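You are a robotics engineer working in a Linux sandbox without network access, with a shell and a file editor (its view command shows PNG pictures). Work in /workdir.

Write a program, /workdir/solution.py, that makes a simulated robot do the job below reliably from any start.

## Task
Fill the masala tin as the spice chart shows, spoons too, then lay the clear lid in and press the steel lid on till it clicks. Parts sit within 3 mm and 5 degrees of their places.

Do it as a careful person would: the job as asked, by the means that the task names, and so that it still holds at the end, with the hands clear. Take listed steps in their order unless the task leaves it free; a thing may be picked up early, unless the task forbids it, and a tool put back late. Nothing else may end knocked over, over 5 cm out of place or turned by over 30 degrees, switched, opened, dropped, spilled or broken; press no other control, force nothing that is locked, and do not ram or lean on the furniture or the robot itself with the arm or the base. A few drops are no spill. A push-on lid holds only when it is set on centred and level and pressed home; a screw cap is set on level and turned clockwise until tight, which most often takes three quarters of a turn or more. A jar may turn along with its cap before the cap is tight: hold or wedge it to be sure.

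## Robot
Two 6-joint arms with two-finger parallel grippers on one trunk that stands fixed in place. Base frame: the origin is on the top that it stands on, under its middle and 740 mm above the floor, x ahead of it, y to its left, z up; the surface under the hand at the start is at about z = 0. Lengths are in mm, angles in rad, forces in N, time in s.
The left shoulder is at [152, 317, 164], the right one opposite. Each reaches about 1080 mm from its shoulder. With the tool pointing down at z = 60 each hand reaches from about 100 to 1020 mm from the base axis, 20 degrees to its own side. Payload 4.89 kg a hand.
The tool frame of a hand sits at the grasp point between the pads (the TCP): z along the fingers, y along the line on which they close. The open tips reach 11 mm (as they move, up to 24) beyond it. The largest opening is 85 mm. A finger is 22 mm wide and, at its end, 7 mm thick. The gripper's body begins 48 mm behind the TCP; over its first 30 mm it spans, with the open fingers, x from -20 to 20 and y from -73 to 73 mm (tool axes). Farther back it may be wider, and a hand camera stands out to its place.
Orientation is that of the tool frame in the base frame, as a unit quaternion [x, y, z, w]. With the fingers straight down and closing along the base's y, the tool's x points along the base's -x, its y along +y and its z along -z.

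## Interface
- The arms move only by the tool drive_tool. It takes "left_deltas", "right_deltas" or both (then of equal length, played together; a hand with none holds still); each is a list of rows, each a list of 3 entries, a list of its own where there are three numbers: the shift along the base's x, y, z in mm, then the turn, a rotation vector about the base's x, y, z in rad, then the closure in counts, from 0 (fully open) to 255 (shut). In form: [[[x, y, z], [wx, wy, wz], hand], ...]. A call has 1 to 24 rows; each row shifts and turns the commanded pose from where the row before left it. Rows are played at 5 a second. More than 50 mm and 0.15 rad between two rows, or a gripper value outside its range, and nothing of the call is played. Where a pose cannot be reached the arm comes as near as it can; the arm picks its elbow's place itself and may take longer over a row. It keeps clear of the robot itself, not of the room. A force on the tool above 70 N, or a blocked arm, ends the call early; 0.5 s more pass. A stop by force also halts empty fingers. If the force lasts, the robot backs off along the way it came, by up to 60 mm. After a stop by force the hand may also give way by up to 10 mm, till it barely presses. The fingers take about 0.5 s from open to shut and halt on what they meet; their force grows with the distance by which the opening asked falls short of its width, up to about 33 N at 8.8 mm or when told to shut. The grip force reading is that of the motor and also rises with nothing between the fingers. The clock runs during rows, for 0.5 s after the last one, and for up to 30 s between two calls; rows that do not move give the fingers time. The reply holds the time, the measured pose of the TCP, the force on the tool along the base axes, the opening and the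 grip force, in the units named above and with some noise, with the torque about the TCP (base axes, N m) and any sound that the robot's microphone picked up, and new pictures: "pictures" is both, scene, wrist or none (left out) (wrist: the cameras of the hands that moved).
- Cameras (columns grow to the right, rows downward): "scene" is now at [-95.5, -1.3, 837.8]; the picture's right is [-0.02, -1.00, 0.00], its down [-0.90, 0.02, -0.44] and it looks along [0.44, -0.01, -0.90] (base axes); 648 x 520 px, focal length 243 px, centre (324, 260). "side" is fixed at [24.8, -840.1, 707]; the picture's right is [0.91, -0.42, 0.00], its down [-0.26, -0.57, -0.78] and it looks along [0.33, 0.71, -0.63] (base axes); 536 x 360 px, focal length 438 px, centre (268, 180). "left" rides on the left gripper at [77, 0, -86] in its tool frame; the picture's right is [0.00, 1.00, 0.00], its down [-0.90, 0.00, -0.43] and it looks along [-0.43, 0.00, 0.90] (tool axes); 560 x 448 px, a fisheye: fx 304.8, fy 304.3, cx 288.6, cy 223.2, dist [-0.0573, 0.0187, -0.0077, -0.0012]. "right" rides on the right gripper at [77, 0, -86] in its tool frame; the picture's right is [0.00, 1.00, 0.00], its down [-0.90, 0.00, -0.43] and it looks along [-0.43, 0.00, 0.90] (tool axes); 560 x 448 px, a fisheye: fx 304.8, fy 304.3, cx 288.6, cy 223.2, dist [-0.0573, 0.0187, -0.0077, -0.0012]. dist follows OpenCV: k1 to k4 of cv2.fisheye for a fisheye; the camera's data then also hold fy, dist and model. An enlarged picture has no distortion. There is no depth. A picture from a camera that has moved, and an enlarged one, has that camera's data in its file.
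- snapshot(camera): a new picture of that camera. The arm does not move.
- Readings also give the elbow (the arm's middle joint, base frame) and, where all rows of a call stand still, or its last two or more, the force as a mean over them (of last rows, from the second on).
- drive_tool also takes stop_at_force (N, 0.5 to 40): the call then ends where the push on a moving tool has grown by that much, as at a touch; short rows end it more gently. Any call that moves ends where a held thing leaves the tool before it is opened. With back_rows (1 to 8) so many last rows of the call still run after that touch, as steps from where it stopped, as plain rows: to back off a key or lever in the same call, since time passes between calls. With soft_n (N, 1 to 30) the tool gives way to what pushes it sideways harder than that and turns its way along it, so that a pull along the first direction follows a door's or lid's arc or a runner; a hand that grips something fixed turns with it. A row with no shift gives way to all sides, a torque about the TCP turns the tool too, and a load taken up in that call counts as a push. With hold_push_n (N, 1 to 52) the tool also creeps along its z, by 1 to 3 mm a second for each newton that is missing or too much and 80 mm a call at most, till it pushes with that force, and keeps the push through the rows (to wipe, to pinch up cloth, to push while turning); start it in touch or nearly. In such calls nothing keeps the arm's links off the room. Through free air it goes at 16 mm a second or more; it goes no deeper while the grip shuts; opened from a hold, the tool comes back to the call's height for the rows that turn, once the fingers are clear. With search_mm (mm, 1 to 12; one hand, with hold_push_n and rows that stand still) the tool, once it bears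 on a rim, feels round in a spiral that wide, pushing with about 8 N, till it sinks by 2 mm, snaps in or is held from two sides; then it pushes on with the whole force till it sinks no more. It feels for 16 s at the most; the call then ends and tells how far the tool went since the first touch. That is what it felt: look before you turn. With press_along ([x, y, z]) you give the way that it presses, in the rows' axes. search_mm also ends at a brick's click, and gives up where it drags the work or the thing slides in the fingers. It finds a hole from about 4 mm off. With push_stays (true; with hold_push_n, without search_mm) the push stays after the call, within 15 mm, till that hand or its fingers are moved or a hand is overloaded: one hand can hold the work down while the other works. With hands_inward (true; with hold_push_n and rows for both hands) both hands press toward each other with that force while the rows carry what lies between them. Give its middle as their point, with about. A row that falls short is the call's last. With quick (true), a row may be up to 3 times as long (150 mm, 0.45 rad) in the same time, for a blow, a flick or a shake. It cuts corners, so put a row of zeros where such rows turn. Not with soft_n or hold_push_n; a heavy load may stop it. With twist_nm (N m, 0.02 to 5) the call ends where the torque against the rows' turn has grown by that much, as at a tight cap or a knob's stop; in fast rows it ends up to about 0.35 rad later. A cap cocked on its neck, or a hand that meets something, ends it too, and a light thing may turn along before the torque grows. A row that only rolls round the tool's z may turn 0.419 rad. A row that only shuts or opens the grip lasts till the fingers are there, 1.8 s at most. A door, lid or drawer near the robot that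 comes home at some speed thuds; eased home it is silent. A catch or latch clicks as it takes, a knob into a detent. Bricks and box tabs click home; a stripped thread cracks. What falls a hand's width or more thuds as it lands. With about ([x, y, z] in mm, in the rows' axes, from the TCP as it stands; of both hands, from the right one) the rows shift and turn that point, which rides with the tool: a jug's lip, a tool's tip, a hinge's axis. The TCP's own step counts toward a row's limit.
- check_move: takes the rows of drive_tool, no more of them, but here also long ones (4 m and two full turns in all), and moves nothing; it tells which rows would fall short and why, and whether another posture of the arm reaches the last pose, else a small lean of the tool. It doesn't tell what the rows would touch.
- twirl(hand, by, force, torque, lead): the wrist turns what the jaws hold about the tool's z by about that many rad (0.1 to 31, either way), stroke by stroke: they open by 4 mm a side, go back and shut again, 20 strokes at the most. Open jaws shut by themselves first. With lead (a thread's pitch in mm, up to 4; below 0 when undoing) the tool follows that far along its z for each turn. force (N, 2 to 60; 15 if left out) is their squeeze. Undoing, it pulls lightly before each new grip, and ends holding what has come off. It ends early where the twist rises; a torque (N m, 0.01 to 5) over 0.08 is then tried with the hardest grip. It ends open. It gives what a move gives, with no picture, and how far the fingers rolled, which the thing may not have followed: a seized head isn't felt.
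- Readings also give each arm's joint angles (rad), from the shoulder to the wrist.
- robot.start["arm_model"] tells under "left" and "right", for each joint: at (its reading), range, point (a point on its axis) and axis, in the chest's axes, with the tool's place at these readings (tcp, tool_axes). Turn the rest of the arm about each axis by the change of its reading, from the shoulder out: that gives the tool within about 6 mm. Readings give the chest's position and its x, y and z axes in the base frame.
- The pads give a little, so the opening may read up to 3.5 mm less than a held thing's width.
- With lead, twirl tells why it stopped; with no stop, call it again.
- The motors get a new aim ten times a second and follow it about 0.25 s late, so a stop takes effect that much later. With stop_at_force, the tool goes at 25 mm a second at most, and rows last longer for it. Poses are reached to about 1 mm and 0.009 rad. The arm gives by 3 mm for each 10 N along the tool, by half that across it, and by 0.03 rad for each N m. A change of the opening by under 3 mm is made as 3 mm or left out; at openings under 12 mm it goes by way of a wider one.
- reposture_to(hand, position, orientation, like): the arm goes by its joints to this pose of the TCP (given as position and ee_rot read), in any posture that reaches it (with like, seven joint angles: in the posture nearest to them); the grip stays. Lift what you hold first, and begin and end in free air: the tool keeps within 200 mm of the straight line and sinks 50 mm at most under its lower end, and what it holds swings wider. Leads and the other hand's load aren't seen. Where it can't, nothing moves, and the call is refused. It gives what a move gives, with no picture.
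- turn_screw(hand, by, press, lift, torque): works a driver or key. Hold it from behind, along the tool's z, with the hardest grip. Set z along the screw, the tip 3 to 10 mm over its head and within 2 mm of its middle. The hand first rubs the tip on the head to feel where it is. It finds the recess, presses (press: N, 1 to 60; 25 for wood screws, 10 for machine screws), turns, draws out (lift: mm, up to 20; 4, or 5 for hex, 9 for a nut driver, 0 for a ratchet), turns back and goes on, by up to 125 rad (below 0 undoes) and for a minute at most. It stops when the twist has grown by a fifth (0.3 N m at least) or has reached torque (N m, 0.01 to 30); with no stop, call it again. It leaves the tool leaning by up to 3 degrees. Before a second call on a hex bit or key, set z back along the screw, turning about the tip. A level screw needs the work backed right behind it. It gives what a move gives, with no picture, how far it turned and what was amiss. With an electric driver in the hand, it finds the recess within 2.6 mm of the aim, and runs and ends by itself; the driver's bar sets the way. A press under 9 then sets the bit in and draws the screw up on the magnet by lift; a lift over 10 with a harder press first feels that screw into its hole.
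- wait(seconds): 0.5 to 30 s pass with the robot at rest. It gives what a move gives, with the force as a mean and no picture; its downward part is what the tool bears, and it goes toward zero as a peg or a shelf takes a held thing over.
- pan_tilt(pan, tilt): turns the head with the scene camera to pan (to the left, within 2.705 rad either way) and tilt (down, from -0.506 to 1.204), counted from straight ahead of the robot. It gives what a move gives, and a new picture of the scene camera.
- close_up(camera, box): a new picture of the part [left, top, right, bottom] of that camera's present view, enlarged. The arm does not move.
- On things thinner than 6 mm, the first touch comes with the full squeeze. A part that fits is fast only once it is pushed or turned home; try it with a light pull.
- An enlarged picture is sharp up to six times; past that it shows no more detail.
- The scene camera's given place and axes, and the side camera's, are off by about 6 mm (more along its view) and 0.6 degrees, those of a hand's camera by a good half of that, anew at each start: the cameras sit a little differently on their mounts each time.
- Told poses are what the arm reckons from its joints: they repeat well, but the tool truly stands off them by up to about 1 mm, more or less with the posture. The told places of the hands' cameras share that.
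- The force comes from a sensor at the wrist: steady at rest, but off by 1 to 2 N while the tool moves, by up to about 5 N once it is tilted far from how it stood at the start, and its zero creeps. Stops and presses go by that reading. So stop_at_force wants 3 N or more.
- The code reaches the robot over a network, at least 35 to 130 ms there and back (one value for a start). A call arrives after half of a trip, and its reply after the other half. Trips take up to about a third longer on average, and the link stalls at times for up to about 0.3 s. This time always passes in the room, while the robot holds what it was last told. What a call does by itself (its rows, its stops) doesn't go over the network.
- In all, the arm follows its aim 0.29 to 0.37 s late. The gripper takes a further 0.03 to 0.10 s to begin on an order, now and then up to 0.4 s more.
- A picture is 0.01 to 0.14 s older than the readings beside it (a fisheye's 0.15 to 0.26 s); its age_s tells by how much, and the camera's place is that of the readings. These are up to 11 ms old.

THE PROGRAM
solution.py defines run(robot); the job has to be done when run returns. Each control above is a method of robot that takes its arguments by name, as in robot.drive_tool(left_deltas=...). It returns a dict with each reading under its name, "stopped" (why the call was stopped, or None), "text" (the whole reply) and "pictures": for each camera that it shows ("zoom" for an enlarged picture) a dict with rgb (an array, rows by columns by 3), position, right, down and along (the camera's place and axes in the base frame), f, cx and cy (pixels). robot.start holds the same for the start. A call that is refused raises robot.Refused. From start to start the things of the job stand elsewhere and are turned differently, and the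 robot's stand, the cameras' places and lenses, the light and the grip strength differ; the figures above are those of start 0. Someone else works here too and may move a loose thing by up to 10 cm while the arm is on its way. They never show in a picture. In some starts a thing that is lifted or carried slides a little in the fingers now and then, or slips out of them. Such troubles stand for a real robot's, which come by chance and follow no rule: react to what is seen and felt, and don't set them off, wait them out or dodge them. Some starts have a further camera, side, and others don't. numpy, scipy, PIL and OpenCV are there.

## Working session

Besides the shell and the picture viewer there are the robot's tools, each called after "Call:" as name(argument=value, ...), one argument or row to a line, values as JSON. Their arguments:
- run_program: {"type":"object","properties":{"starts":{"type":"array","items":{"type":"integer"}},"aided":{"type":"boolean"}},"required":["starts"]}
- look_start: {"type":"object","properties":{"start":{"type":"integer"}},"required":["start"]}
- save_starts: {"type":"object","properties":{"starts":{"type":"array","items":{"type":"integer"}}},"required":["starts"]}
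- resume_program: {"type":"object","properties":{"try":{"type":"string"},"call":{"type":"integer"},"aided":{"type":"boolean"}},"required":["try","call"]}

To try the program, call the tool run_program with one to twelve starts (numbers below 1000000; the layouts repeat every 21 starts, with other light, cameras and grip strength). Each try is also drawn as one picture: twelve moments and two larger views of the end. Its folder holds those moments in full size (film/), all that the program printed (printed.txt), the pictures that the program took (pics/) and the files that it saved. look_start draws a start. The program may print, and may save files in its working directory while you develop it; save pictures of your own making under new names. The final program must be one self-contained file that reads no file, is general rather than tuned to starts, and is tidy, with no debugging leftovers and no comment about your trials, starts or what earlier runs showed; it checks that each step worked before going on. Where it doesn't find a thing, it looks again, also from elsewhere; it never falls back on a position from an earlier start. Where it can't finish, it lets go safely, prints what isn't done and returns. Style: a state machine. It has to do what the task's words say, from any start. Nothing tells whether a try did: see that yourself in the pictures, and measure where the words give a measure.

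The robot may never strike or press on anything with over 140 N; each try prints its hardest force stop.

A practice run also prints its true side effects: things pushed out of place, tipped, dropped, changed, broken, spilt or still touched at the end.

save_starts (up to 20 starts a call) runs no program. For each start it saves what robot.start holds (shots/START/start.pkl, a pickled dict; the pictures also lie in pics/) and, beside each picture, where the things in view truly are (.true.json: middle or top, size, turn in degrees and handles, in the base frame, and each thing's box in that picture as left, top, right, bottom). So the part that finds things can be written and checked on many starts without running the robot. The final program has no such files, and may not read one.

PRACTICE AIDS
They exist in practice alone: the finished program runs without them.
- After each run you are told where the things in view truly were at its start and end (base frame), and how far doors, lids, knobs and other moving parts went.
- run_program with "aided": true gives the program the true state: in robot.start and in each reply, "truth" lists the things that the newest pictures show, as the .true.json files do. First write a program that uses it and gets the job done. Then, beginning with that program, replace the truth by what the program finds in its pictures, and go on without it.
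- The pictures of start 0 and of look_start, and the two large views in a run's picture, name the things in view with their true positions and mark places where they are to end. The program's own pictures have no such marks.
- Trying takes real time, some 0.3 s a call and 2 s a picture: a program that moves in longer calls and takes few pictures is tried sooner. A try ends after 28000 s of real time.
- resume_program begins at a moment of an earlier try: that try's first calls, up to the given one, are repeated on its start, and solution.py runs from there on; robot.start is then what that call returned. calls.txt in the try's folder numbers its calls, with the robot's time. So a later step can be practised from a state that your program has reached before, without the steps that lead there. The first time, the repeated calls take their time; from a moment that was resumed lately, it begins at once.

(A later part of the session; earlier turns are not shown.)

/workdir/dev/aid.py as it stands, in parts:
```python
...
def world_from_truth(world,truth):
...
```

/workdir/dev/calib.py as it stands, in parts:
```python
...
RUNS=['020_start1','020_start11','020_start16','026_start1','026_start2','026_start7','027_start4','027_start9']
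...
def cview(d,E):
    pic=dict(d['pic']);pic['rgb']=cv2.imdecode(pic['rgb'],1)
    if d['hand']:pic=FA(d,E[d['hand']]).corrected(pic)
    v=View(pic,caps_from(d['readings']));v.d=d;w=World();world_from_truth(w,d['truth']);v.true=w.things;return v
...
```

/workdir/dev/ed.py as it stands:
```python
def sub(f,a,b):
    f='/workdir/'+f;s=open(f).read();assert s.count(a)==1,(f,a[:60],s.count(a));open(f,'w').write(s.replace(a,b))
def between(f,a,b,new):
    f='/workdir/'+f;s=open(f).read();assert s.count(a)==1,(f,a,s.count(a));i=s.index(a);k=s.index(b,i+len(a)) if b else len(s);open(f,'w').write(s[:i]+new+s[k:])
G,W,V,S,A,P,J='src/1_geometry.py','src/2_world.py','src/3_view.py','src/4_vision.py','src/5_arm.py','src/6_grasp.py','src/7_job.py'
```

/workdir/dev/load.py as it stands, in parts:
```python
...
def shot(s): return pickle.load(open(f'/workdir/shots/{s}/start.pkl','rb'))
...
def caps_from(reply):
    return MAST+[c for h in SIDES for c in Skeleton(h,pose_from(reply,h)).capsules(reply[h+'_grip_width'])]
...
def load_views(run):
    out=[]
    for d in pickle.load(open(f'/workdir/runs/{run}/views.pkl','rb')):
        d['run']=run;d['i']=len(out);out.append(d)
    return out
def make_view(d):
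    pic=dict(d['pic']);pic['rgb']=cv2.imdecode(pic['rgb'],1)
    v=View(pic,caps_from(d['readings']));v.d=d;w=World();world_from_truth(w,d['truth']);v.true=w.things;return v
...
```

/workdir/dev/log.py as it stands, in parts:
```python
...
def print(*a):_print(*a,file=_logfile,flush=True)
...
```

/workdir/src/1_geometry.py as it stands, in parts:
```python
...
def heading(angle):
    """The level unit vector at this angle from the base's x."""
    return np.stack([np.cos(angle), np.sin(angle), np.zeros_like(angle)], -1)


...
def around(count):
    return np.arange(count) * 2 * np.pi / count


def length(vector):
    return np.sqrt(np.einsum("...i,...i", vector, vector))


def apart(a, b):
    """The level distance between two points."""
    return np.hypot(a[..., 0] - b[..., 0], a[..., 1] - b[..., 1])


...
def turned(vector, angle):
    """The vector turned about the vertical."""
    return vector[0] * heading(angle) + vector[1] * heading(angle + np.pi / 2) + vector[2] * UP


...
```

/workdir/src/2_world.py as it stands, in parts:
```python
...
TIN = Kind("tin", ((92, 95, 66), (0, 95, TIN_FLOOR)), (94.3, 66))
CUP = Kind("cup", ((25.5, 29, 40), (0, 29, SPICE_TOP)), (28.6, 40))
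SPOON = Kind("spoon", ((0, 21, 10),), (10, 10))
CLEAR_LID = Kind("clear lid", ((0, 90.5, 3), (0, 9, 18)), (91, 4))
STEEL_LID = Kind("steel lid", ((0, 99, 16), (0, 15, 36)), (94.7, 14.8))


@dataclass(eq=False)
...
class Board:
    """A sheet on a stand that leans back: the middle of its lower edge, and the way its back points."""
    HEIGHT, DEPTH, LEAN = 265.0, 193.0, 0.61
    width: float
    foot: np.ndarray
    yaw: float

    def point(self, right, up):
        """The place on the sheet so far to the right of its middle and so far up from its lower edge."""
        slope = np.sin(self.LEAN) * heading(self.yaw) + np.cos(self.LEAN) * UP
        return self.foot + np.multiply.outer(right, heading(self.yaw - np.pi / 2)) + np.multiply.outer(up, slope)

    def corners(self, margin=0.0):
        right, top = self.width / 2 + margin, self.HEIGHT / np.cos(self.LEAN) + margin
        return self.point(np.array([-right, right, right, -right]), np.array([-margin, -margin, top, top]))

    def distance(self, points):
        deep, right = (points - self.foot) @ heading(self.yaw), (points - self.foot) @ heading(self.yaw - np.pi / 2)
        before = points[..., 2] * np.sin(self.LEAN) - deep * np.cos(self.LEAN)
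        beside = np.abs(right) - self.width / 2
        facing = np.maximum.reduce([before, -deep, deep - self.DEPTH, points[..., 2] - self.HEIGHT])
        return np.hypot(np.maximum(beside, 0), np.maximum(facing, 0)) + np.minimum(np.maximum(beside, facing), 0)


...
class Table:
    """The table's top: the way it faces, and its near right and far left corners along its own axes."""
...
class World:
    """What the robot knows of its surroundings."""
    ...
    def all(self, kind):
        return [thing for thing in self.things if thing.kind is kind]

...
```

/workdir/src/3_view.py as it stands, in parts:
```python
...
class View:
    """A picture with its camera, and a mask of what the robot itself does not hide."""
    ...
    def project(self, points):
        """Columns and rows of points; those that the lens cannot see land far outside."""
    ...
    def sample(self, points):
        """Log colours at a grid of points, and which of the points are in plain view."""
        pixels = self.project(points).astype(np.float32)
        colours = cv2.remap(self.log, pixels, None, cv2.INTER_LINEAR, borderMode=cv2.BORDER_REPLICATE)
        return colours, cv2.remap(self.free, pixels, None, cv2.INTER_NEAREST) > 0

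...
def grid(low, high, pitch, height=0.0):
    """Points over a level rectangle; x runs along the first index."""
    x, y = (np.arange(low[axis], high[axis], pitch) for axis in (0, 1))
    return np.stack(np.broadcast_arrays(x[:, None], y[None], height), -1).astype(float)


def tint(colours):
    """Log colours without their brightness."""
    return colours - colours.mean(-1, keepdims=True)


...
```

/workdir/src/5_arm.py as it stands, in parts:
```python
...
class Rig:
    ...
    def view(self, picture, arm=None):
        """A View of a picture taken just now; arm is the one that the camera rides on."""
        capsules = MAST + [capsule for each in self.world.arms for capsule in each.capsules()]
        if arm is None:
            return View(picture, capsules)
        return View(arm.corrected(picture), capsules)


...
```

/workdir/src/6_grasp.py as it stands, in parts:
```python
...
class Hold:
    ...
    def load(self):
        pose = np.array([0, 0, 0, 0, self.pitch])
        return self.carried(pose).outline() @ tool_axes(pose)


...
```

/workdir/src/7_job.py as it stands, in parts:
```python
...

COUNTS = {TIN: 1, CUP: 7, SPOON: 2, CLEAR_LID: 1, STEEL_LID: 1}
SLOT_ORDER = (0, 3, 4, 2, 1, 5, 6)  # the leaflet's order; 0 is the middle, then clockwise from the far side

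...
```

View /workdir/v/show.png

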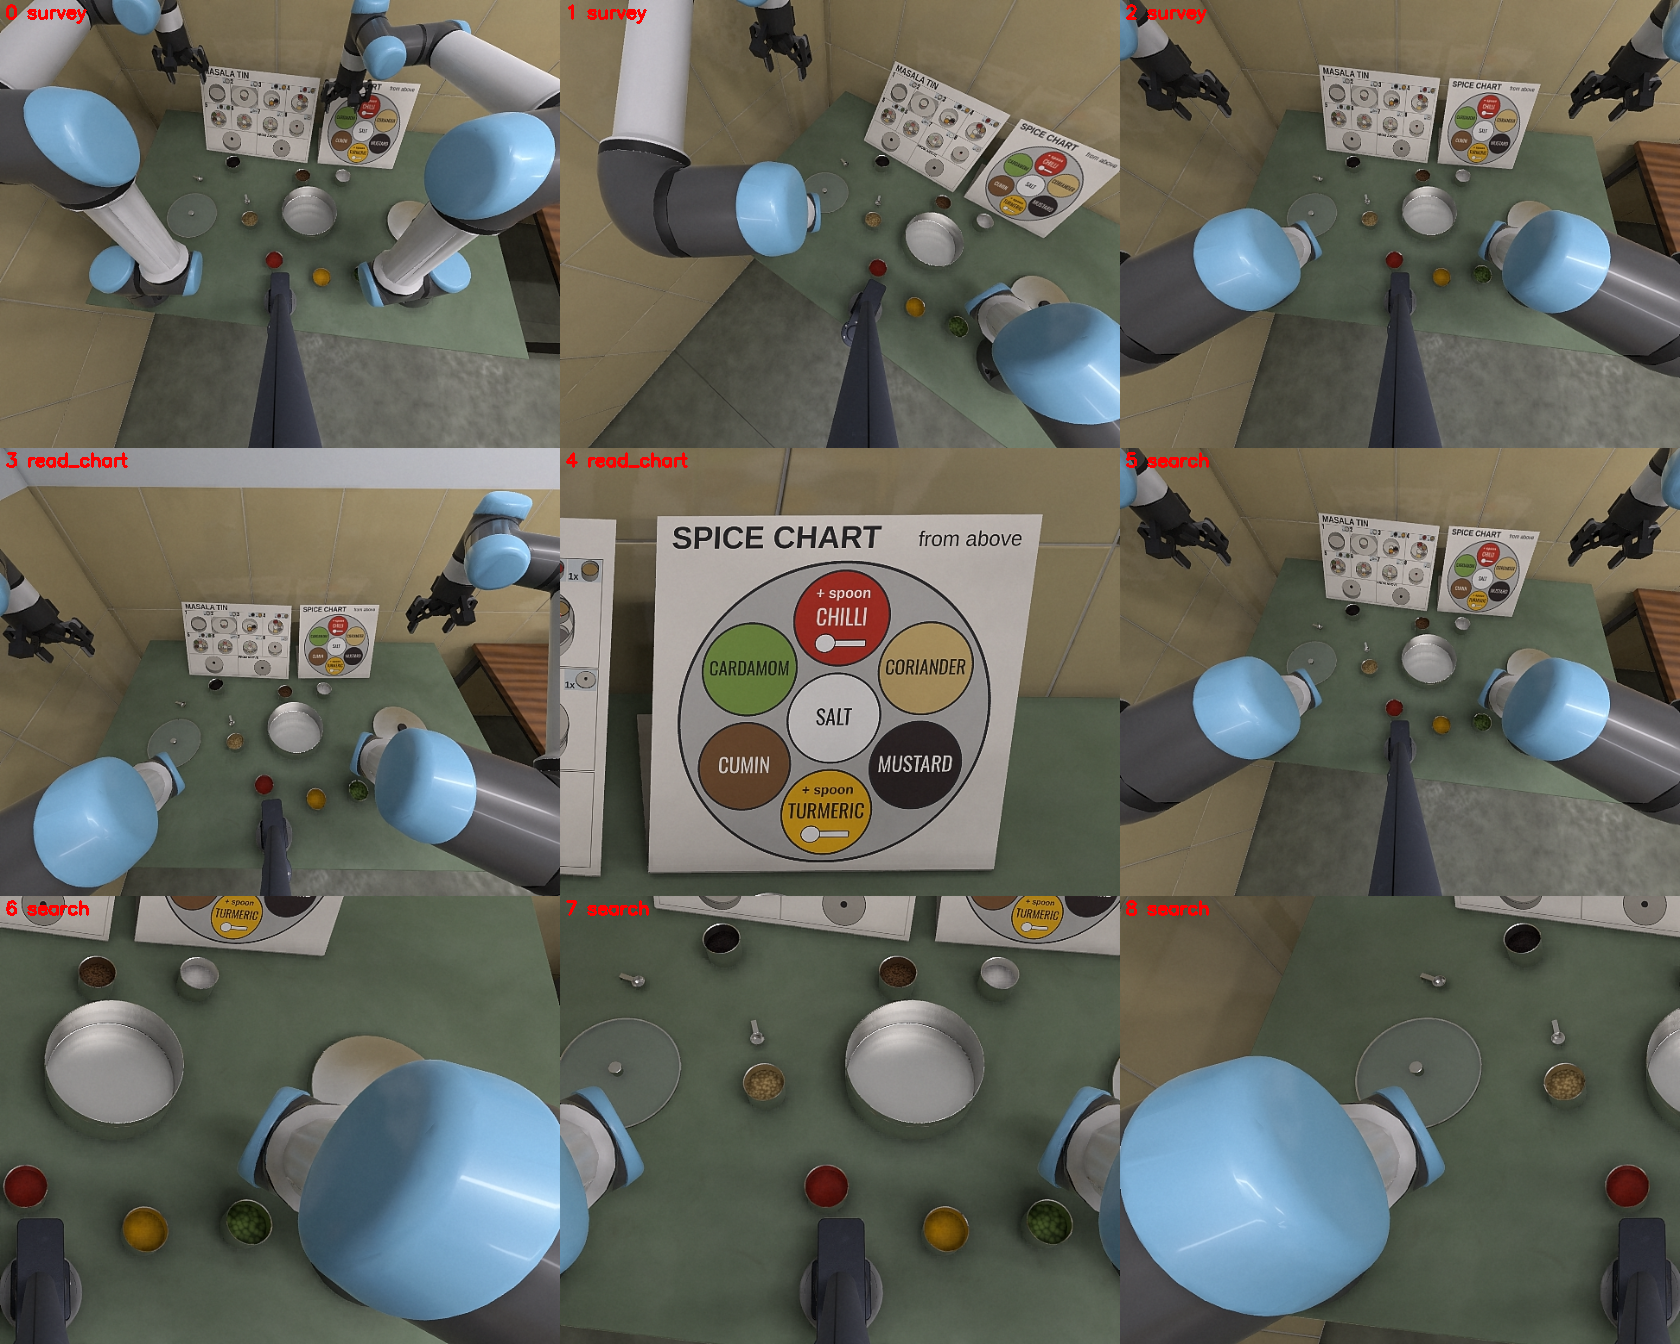

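```bash
cd /workdir/dev && cat > x.py <<'E'
from ed import *
open('/workdir/src/4_vision_boards.py','w').write('''

# ---------------------------------------------------------------------------------- reading the chart

CHART_WIDTH, LEAFLET_WIDTH = 300.0, 420.0
CHART_MIDDLE, CHART_RING, CHART_DISC = 143.0, 83.0, 38.0
SPICE_COLOURS = {
    "salt": (200, 200, 200), "chilli": (170, 35, 30), "coriander": (190, 160, 100), "mustard": (40, 33, 38),
    "turmeric": (200, 150, 20), "cumin": (110, 70, 42), "cardamom": (100, 140, 55)}


def name_spices(colours):
    """The spice for each of seven log colours, judged against each other."""
    known, colours = np.log(np.array(list(SPICE_COLOURS.values())) + 8), np.array(colours)
    offsets = (colours - colours.mean(0))[:, None] - (known - known.mean(0))
    costs = length(tint(offsets)) ** 2 + 0.5 * offsets.mean(-1) ** 2
    return [list(SPICE_COLOURS)[index] for index in linear_sum_assignment(costs)[1]]


def sheet_fit(view, width, feet, yaw, inset):
    """For each foot, how much whiter all four edges of a sheet that stands there are inside than outside."""
    sheet = Board(width, np.zeros(3), yaw)
    whiteness, seen = [], True
    for margin in (-inset, inset):
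        corners = sheet.corners(margin)
        border = np.linspace(corners, np.roll(corners, 1, 0), 10)[1:-1].reshape(-1, 3)
        colours, plain = view.sample(feet[:, None] + border)
        whiteness.append(colours.min(-1))
        seen &= plain
    edges = (np.tanh((whiteness[0] - whiteness[1]) / 0.4) * seen).reshape(len(feet), -1, 4).mean(1)
    return (edges.mean(1) + edges.min(1)) / 2


def fit_board(view, board):
    """The board lined up closely with its sheet's edges."""
    for step in (4, 2, 1):
        feet = board.foot + grid([-3 * step] * 2, [4 * step] * 2, step).reshape(-1, 3)
        yaws = board.yaw + step * np.linspace(-0.01, 0.01, 5)
        scores = np.array([sheet_fit(view, board.width, feet, yaw, step + 1) for yaw in yaws])
        turn, index = np.unravel_index(np.argmax(scores), scores.shape)
        board = Board(board.width, feet[index], yaws[turn])
    return board


def find_boards(view, table):
    """The spice chart and the leaflet, or nothing if either is not in view."""
    feet, boards = turned(grid([250, -700], [750, 700], 9).reshape(-1, 3).T[..., None], table.yaw), []
    for width in (LEAFLET_WIDTH, CHART_WIDTH):
        yaws = table.yaw + np.radians(np.arange(-16, 17, 4))
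        scores = np.array([sheet_fit(view, width, feet, yaw, 10) for yaw in yaws])
        turn, index = np.unravel_index(np.argmax(scores), scores.shape)
        if scores[turn, index] < 0.3:
            return []
        boards.append(fit_board(view, Board(width, feet[index], yaws[turn])))
        boards[-1].score = scores[turn, index]
        feet = feet[apart(feet, boards[0].foot) > CHART_WIDTH]
    return boards[::-1]


def read_chart(view, chart):
    """The spice in each slot and the slots with a spoon; slot 0 is the middle, then clockwise from the top."""
    chart, colours, icons = fit_board(view, chart), [], []
    disc = grid([-1, -1], [1, 1], 0.05).reshape(-1, 3)
    disc = disc[length(disc) < 0.8]
    icon = (np.abs(disc[:, 0]) < 0.5) & (np.abs(disc[:, 1] + 0.55) < 0.15)
    for middle in [np.zeros(3), *(CHART_RING * heading(np.pi / 2 - around(6)))]:
        right, up, _ = (middle + CHART_DISC * disc).T
        samples, seen = view.sample(chart.point(right, CHART_MIDDLE + up)[None])
        if not seen.all():
            return None
        colours.append(np.median(samples[0], 0))
        icons.append((length(samples[0, icon] - colours[-1]) > 0.4).mean())
    with_spoon = np.flatnonzero(np.array(icons) > 0.2).tolist()
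    DBG.append((colours, icons, chart))
    return (name_spices(colours), with_spoon) if len(with_spoon) == COUNTS[SPOON] else None
DBG=[]
''')
sub(J,'COUNTS = {TIN: 1, CUP: 7, SPOON: 2, CLEAR_LID: 1, STEEL_LID: 1}\n','')
sub(W,'(94.7, 14.8))\n','(94.7, 14.8))\nCOUNTS = {STEEL_LID: 1, TIN: 1, CLEAR_LID: 1, CUP: 7, SPOON: 2}\n')
E
python3 x.py; mv ../src/4_vision_boards.py ../src/4b_chart.py; mv ../src/4_vision.py ../src/4a_vision.py; sed -i "s#src/4_vision.py#src/4a_vision.py#; \$a C='src/4b_chart.py'" ed.py
cat > t_boards.py <<'E'
from calib import *
import time
np.set_printoptions(suppress=True,precision=2,linewidth=200);ims=[]
for r in RUNS:
    V=[d for d in load_views(r) if d['state']=='read_chart'];v=make_view(V[0]);t0=time.time();B=find_boards(v,Table(*V[0]['table']));dt=time.time()-t0
    w=World();world_from_truth(w,V[0]['truth']);TB=sorted(w.boards,key=lambda b:b.width)
    z=make_view(V[1]);rd=read_chart(z,B[0])
    print(r,'%.1fs'%dt,[(str(b.foot-t.foot),round(float(np.degrees(b.yaw-t.yaw)),1),round(float(b.score),2)) for b,t in zip(B,TB)],rd and [s[:3] for s in rd[0]],rd and rd[1],np.array(DBG[-1][1]))
    c=DBG[-1][2];R,U=np.meshgrid(np.arange(-170,170),np.arange(345,-20,-1));im=np.clip(np.exp(z.sample(c.point(R,U))[0])-8,0,255).astype(np.uint8)[...,::-1].copy()
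    for m in [np.zeros(3), *(CHART_RING * heading(np.pi / 2 - around(6)))]:cv2.circle(im,(int(170+m[0]),int(345-CHART_MIDDLE-m[1])),int(CHART_DISC),(255,0,255))
    cv2.rectangle(im,(20,345),(320,345-323),(255,0,255));ims.append(im)
print((np.exp(np.mean([d[0] for d in DBG],0))-8).round())
cv2.imwrite('/workdir/v/show.png',np.vstack([np.hstack(ims[:4]),np.hstack(ims[4:])]))
E
python3 t_boards.py
```

```text
020_start1 1.0s [('[ -75.32 -528.11    0.  ]', 9.0, 0.48)] None None [0.02 0.13 0.   0.   0.32 0.83 0.64]
020_start11 1.0s [('[-24.64 -14.31   0.  ]', 10.2, 0.36)] None None [0.57 0.08 0.   0.11 1.   1.   1.  ]
020_start16 0.9s [] None None [0.57 0.08 0.   0.11 1.   1.   1.  ]
026_start1 0.9s [('[ -64.32 -522.11    0.  ]', 1.3, 0.51)] ['sal', 'chi', 'cor', 'mus', 'tur', 'cum', 'car'] [1, 4] [0.   0.6  0.   0.   0.58 0.   0.  ]
026_start2 0.9s [] None None [0.61 0.47 0.51 1.   0.95 0.34 0.14]
026_start7 0.9s [] None None [0.91 0.96 0.63 0.93 1.   1.   1.  ]
027_start4 0.9s [('[-76.31  23.61   0.  ]', -1.0, 0.39)] None None [0.91 0.96 0.63 0.93 1.   1.   1.  ]
027_start9 0.9s [('[ -82.89 -363.6     0.  ]', -8.8, 0.69)] None None [0.98 0.94 0.75 0.96 1.   1.   1.  ]
[[176. 180. 182.]
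 [139.  43.  35.]
 [151. 136.  92.]
 [ 38.  34.  35.]
 [151. 129.  35.]
 [ 93.  70.  45.]
 [ 94. 122.  60.]]
```

```bash
cd /workdir/dev && cat > x.py <<'E'
from calib import *
np.set_printoptions(suppress=True,precision=2,linewidth=200);ims=[]
for r in RUNS[:6]:
    A=load_views(r);V=[d for d in A if d['state']=='read_chart'];v=make_view(V[0]);B=find_boards(v,Table(*V[0]['table']))
    w=World();world_from_truth(w,true_things(int(r.split('start')[1])));TB=sorted(w.boards,key=lambda b:b.width)
    im=v.picture['rgb'][...,::-1].copy();im[v.free==0]//=2
    for L,c in((TB,(0,0,255)),(B,(255,0,0))):
        for b in L:cv2.polylines(im,[v.project(b.corners()).astype(np.int32)],True,c)
    print(r,[(sheet_fit(v,b.width,b.foot[None],b.yaw,10),b.foot) for b in TB]);ims.append(cv2.resize(im[100:330,150:500],None,fx=1.6,fy=1.6))
cv2.imwrite('/workdir/v/show.png',np.vstack([np.hstack(ims[:3]),np.hstack(ims[3:])]))
E
python3 x.py
```

```text
020_start1 [(array([0.05], dtype=float32), array([491.01, -78.39,   0.  ])), (array([0.34], dtype=float32), array([561.13, 428.81,   0.  ]))]
020_start11 [(array([0.36], dtype=float32), array([ 318.77, -211.81,    0.  ])), (array([0.21], dtype=float32), array([582.73, 141.45,   0.  ]))]
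020_start16 [(array([0.11], dtype=float32), array([ 565.9, -262.8,    0. ])), (array([0.25], dtype=float32), array([521.13, 130.19,   0.  ]))]
026_start1 [(array([0.07], dtype=float32), array([491.01, -78.39,   0.  ])), (array([0.34], dtype=float32), array([561.13, 428.81,   0.  ]))]
026_start2 [(array([0.14], dtype=float32), array([ 479.13, -174.61,    0.  ])), (array([-0.02], dtype=float32), array([605.73, 348.26,   0.  ]))]
026_start7 [(array([-0.08], dtype=float32), array([ 547.35, -142.98,    0.  ])), (array([-0.07], dtype=float32), array([568.5 , 281.62,   0.  ]))]
```

View /workdir/v/show.png

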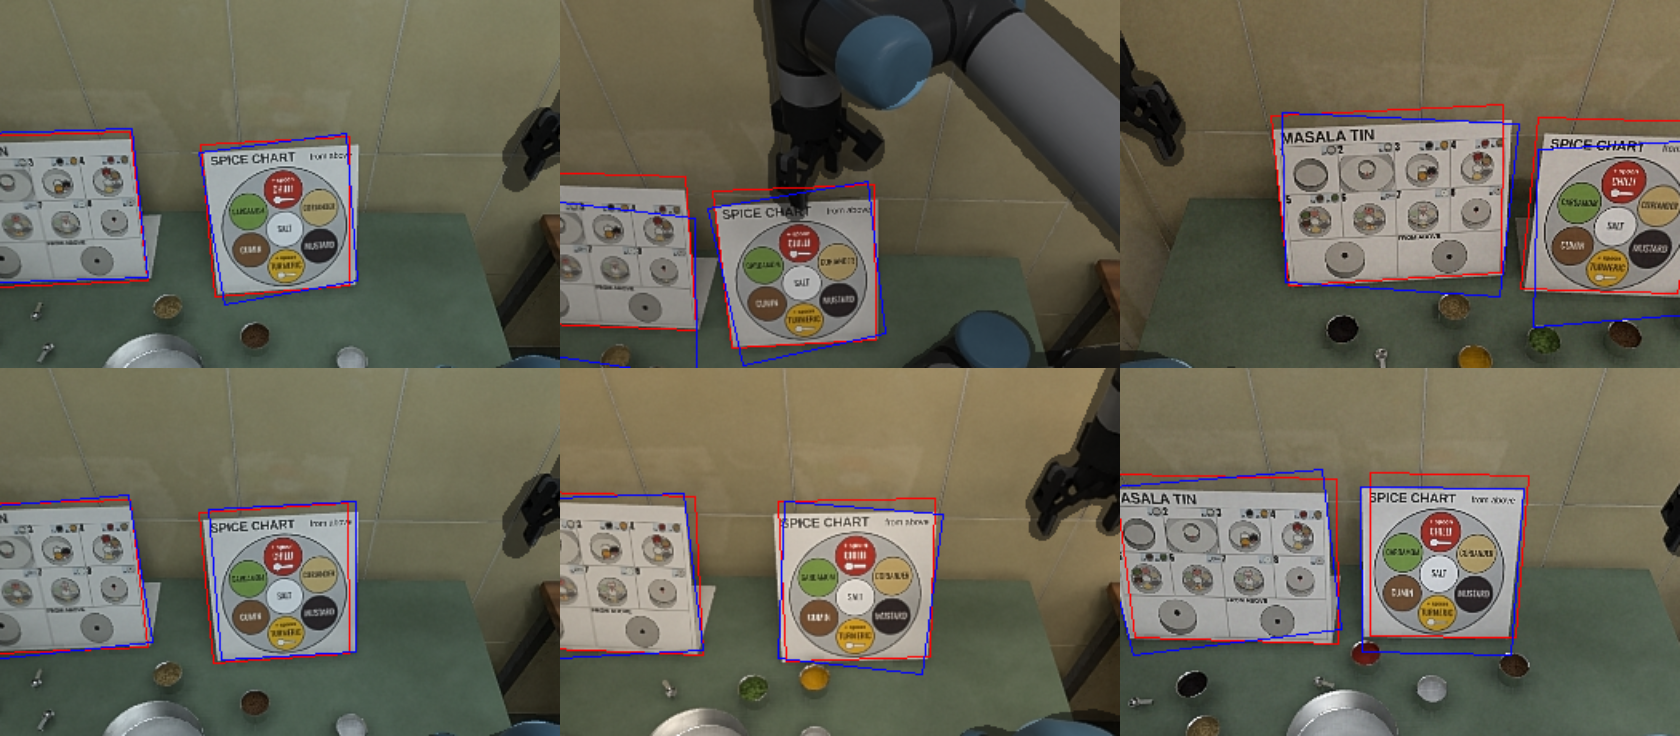

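```bash
cd /workdir/dev && cat > x.py <<'E'
from calib import *
np.set_printoptions(suppress=True,precision=2,linewidth=200);CAL=pickle.load(open('cal.pkl','rb'));L=[]
for r in RUNS:
    A=load_views(r);T=[t for t in true_things(int(r.split('start')[1])) if t['name'] in('spice chart','masala tin leaflet')]
    for d in A:
        if d['state'] in('read_chart','calibrate') or d['state']=='search' and d['hand']:L.append((cview(d,CAL[r]),T))
S=shot
for s in range(21):
    st=shot(s)
    for c in('left','right','side'):
        if c in st['pictures']:L.append((View(st['pictures'][c],caps_from(st)),[t for t in true_things(s) if t['name'] in('spice chart','masala tin leaflet')]))
def sc(p,name,inset):
    Board.LEAN,Board.HEIGHT=p[0]/57.3,p[1];tot=0
    for v,T in L:
        for t in T:
            if t['name']==name:
                yaw=np.radians(t['yaw']+90);tot+=sheet_fit(v,t['size'][0],(np.r_[t['centre'][:2],0]-p[2]*heading(yaw))[None],yaw,inset)[0]
    return -tot
for name in('spice chart','masala tin leaflet'):
    for p0 in([20,265,96],[28,260,92]):
        p=p0
        for inset in(12,5):p=minimize(sc,p,args=(name,inset),method='Nelder-Mead',options=dict(initial_simplex=np.array(p)+np.vstack([np.zeros(3),np.diag([3,8,4])]),xatol=.2,fatol=.02)).x
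        print(name,p,sc(p,name,5))
E
python3 x.py
```

```text
spice chart [ 28.09 268.99  92.72] -20.226889
spice chart [ 28.11 269.01  92.69] -20.162872
masala tin leaflet [ 27.85 269.89  92.53] -15.088617
masala tin leaflet [ 27.6  272.41  92.57] -15.074432
```

```bash
cd /workdir/dev && sed -i 's/HEIGHT, DEPTH, LEAN = 265.0, 193.0, 0.61/HEIGHT, DEPTH, LEAN = 268.0, 193.0, 0.49/' ../src/2_world.py && sed -i "s/world_from_truth(w,V\[0\]\['truth'\])/world_from_truth(w,true_things(int(r.split('start')[1])))/; s/345-323/345-304/" t_boards.py && python3 t_boards.py
```

```text
020_start1 1.0s [('[10.68 -2.89  0.  ]', -3.9, 0.69), ('[13.04  8.16  0.  ]', -1.3, 0.58)] ['sal', 'chi', 'cor', 'mus', 'tur', 'cum', 'car'] [1, 4] [0.   0.73 0.   0.   0.39 0.   0.  ]
020_start11 0.9s [('[ 1.44 -3.67  0.  ]', -0.1, 0.86), ('[ 2.97 -6.75  0.  ]', -1.2, 0.83)] ['sal', 'chi', 'cor', 'mus', 'tur', 'cum', 'car'] [1, 4] [0.   0.68 0.   0.   0.62 0.   0.  ]
020_start16 0.9s [('[-5.21 -3.08  0.  ]', -0.1, 0.93), ('[-0.92 -2.42  0.  ]', -0.8, 0.85)] ['sal', 'chi', 'cor', 'mus', 'tur', 'cum', 'car'] [1, 4] [0.   0.67 0.   0.   0.64 0.   0.  ]
026_start1 0.9s [('[10.57 -0.88  0.  ]', -5.0, 0.61), ('[22.04 -0.84  0.  ]', -4.4, 0.56)] ['sal', 'chi', 'cor', 'mus', 'tur', 'cum', 'car'] [1, 4] [0.   0.72 0.   0.   0.36 0.02 0.  ]
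026_start2 0.9s [('[1.83 9.93 0.  ]', -1.4, 0.8), ('[11.35 13.84  0.  ]', 1.9, 0.77)] ['sal', 'chi', 'cor', 'mus', 'tur', 'cum', 'car'] [1, 4] [0.   0.68 0.   0.   0.6  0.   0.  ]
026_start7 0.9s [('[-0.84 16.41  0.  ]', 0.2, 0.88), ('[-0.49 13.78  0.  ]', -0.0, 0.8)] ['sal', 'chi', 'cor', 'mus', 'tur', 'cum', 'car'] [1, 4] [0.   0.66 0.   0.   0.76 0.   0.  ]
027_start4 0.9s [('[-2.64  2.24  0.  ]', -1.0, 0.87), ('[-1.03  1.7   0.  ]', 0.1, 0.87)] ['sal', 'chi', 'cor', 'mus', 'tur', 'cum', 'car'] [1, 4] [0.   0.71 0.   0.   0.76 0.   0.  ]
027_start9 0.9s [('[-1.34 18.4   0.  ]', -1.1, 0.93), ('[ 3.98 15.39  0.  ]', -1.4, 0.81)] ['sal', 'chi', 'cor', 'mus', 'tur', 'cum', 'car'] [1, 4] [0.   0.57 0.   0.   0.75 0.   0.  ]
[[180. 182. 183.]
 [141.  42.  34.]
 [154. 137.  92.]
 [ 39.  34.  34.]
 [168. 130.  23.]
 [ 92.  66.  44.]
 [ 96. 122.  59.]]
```

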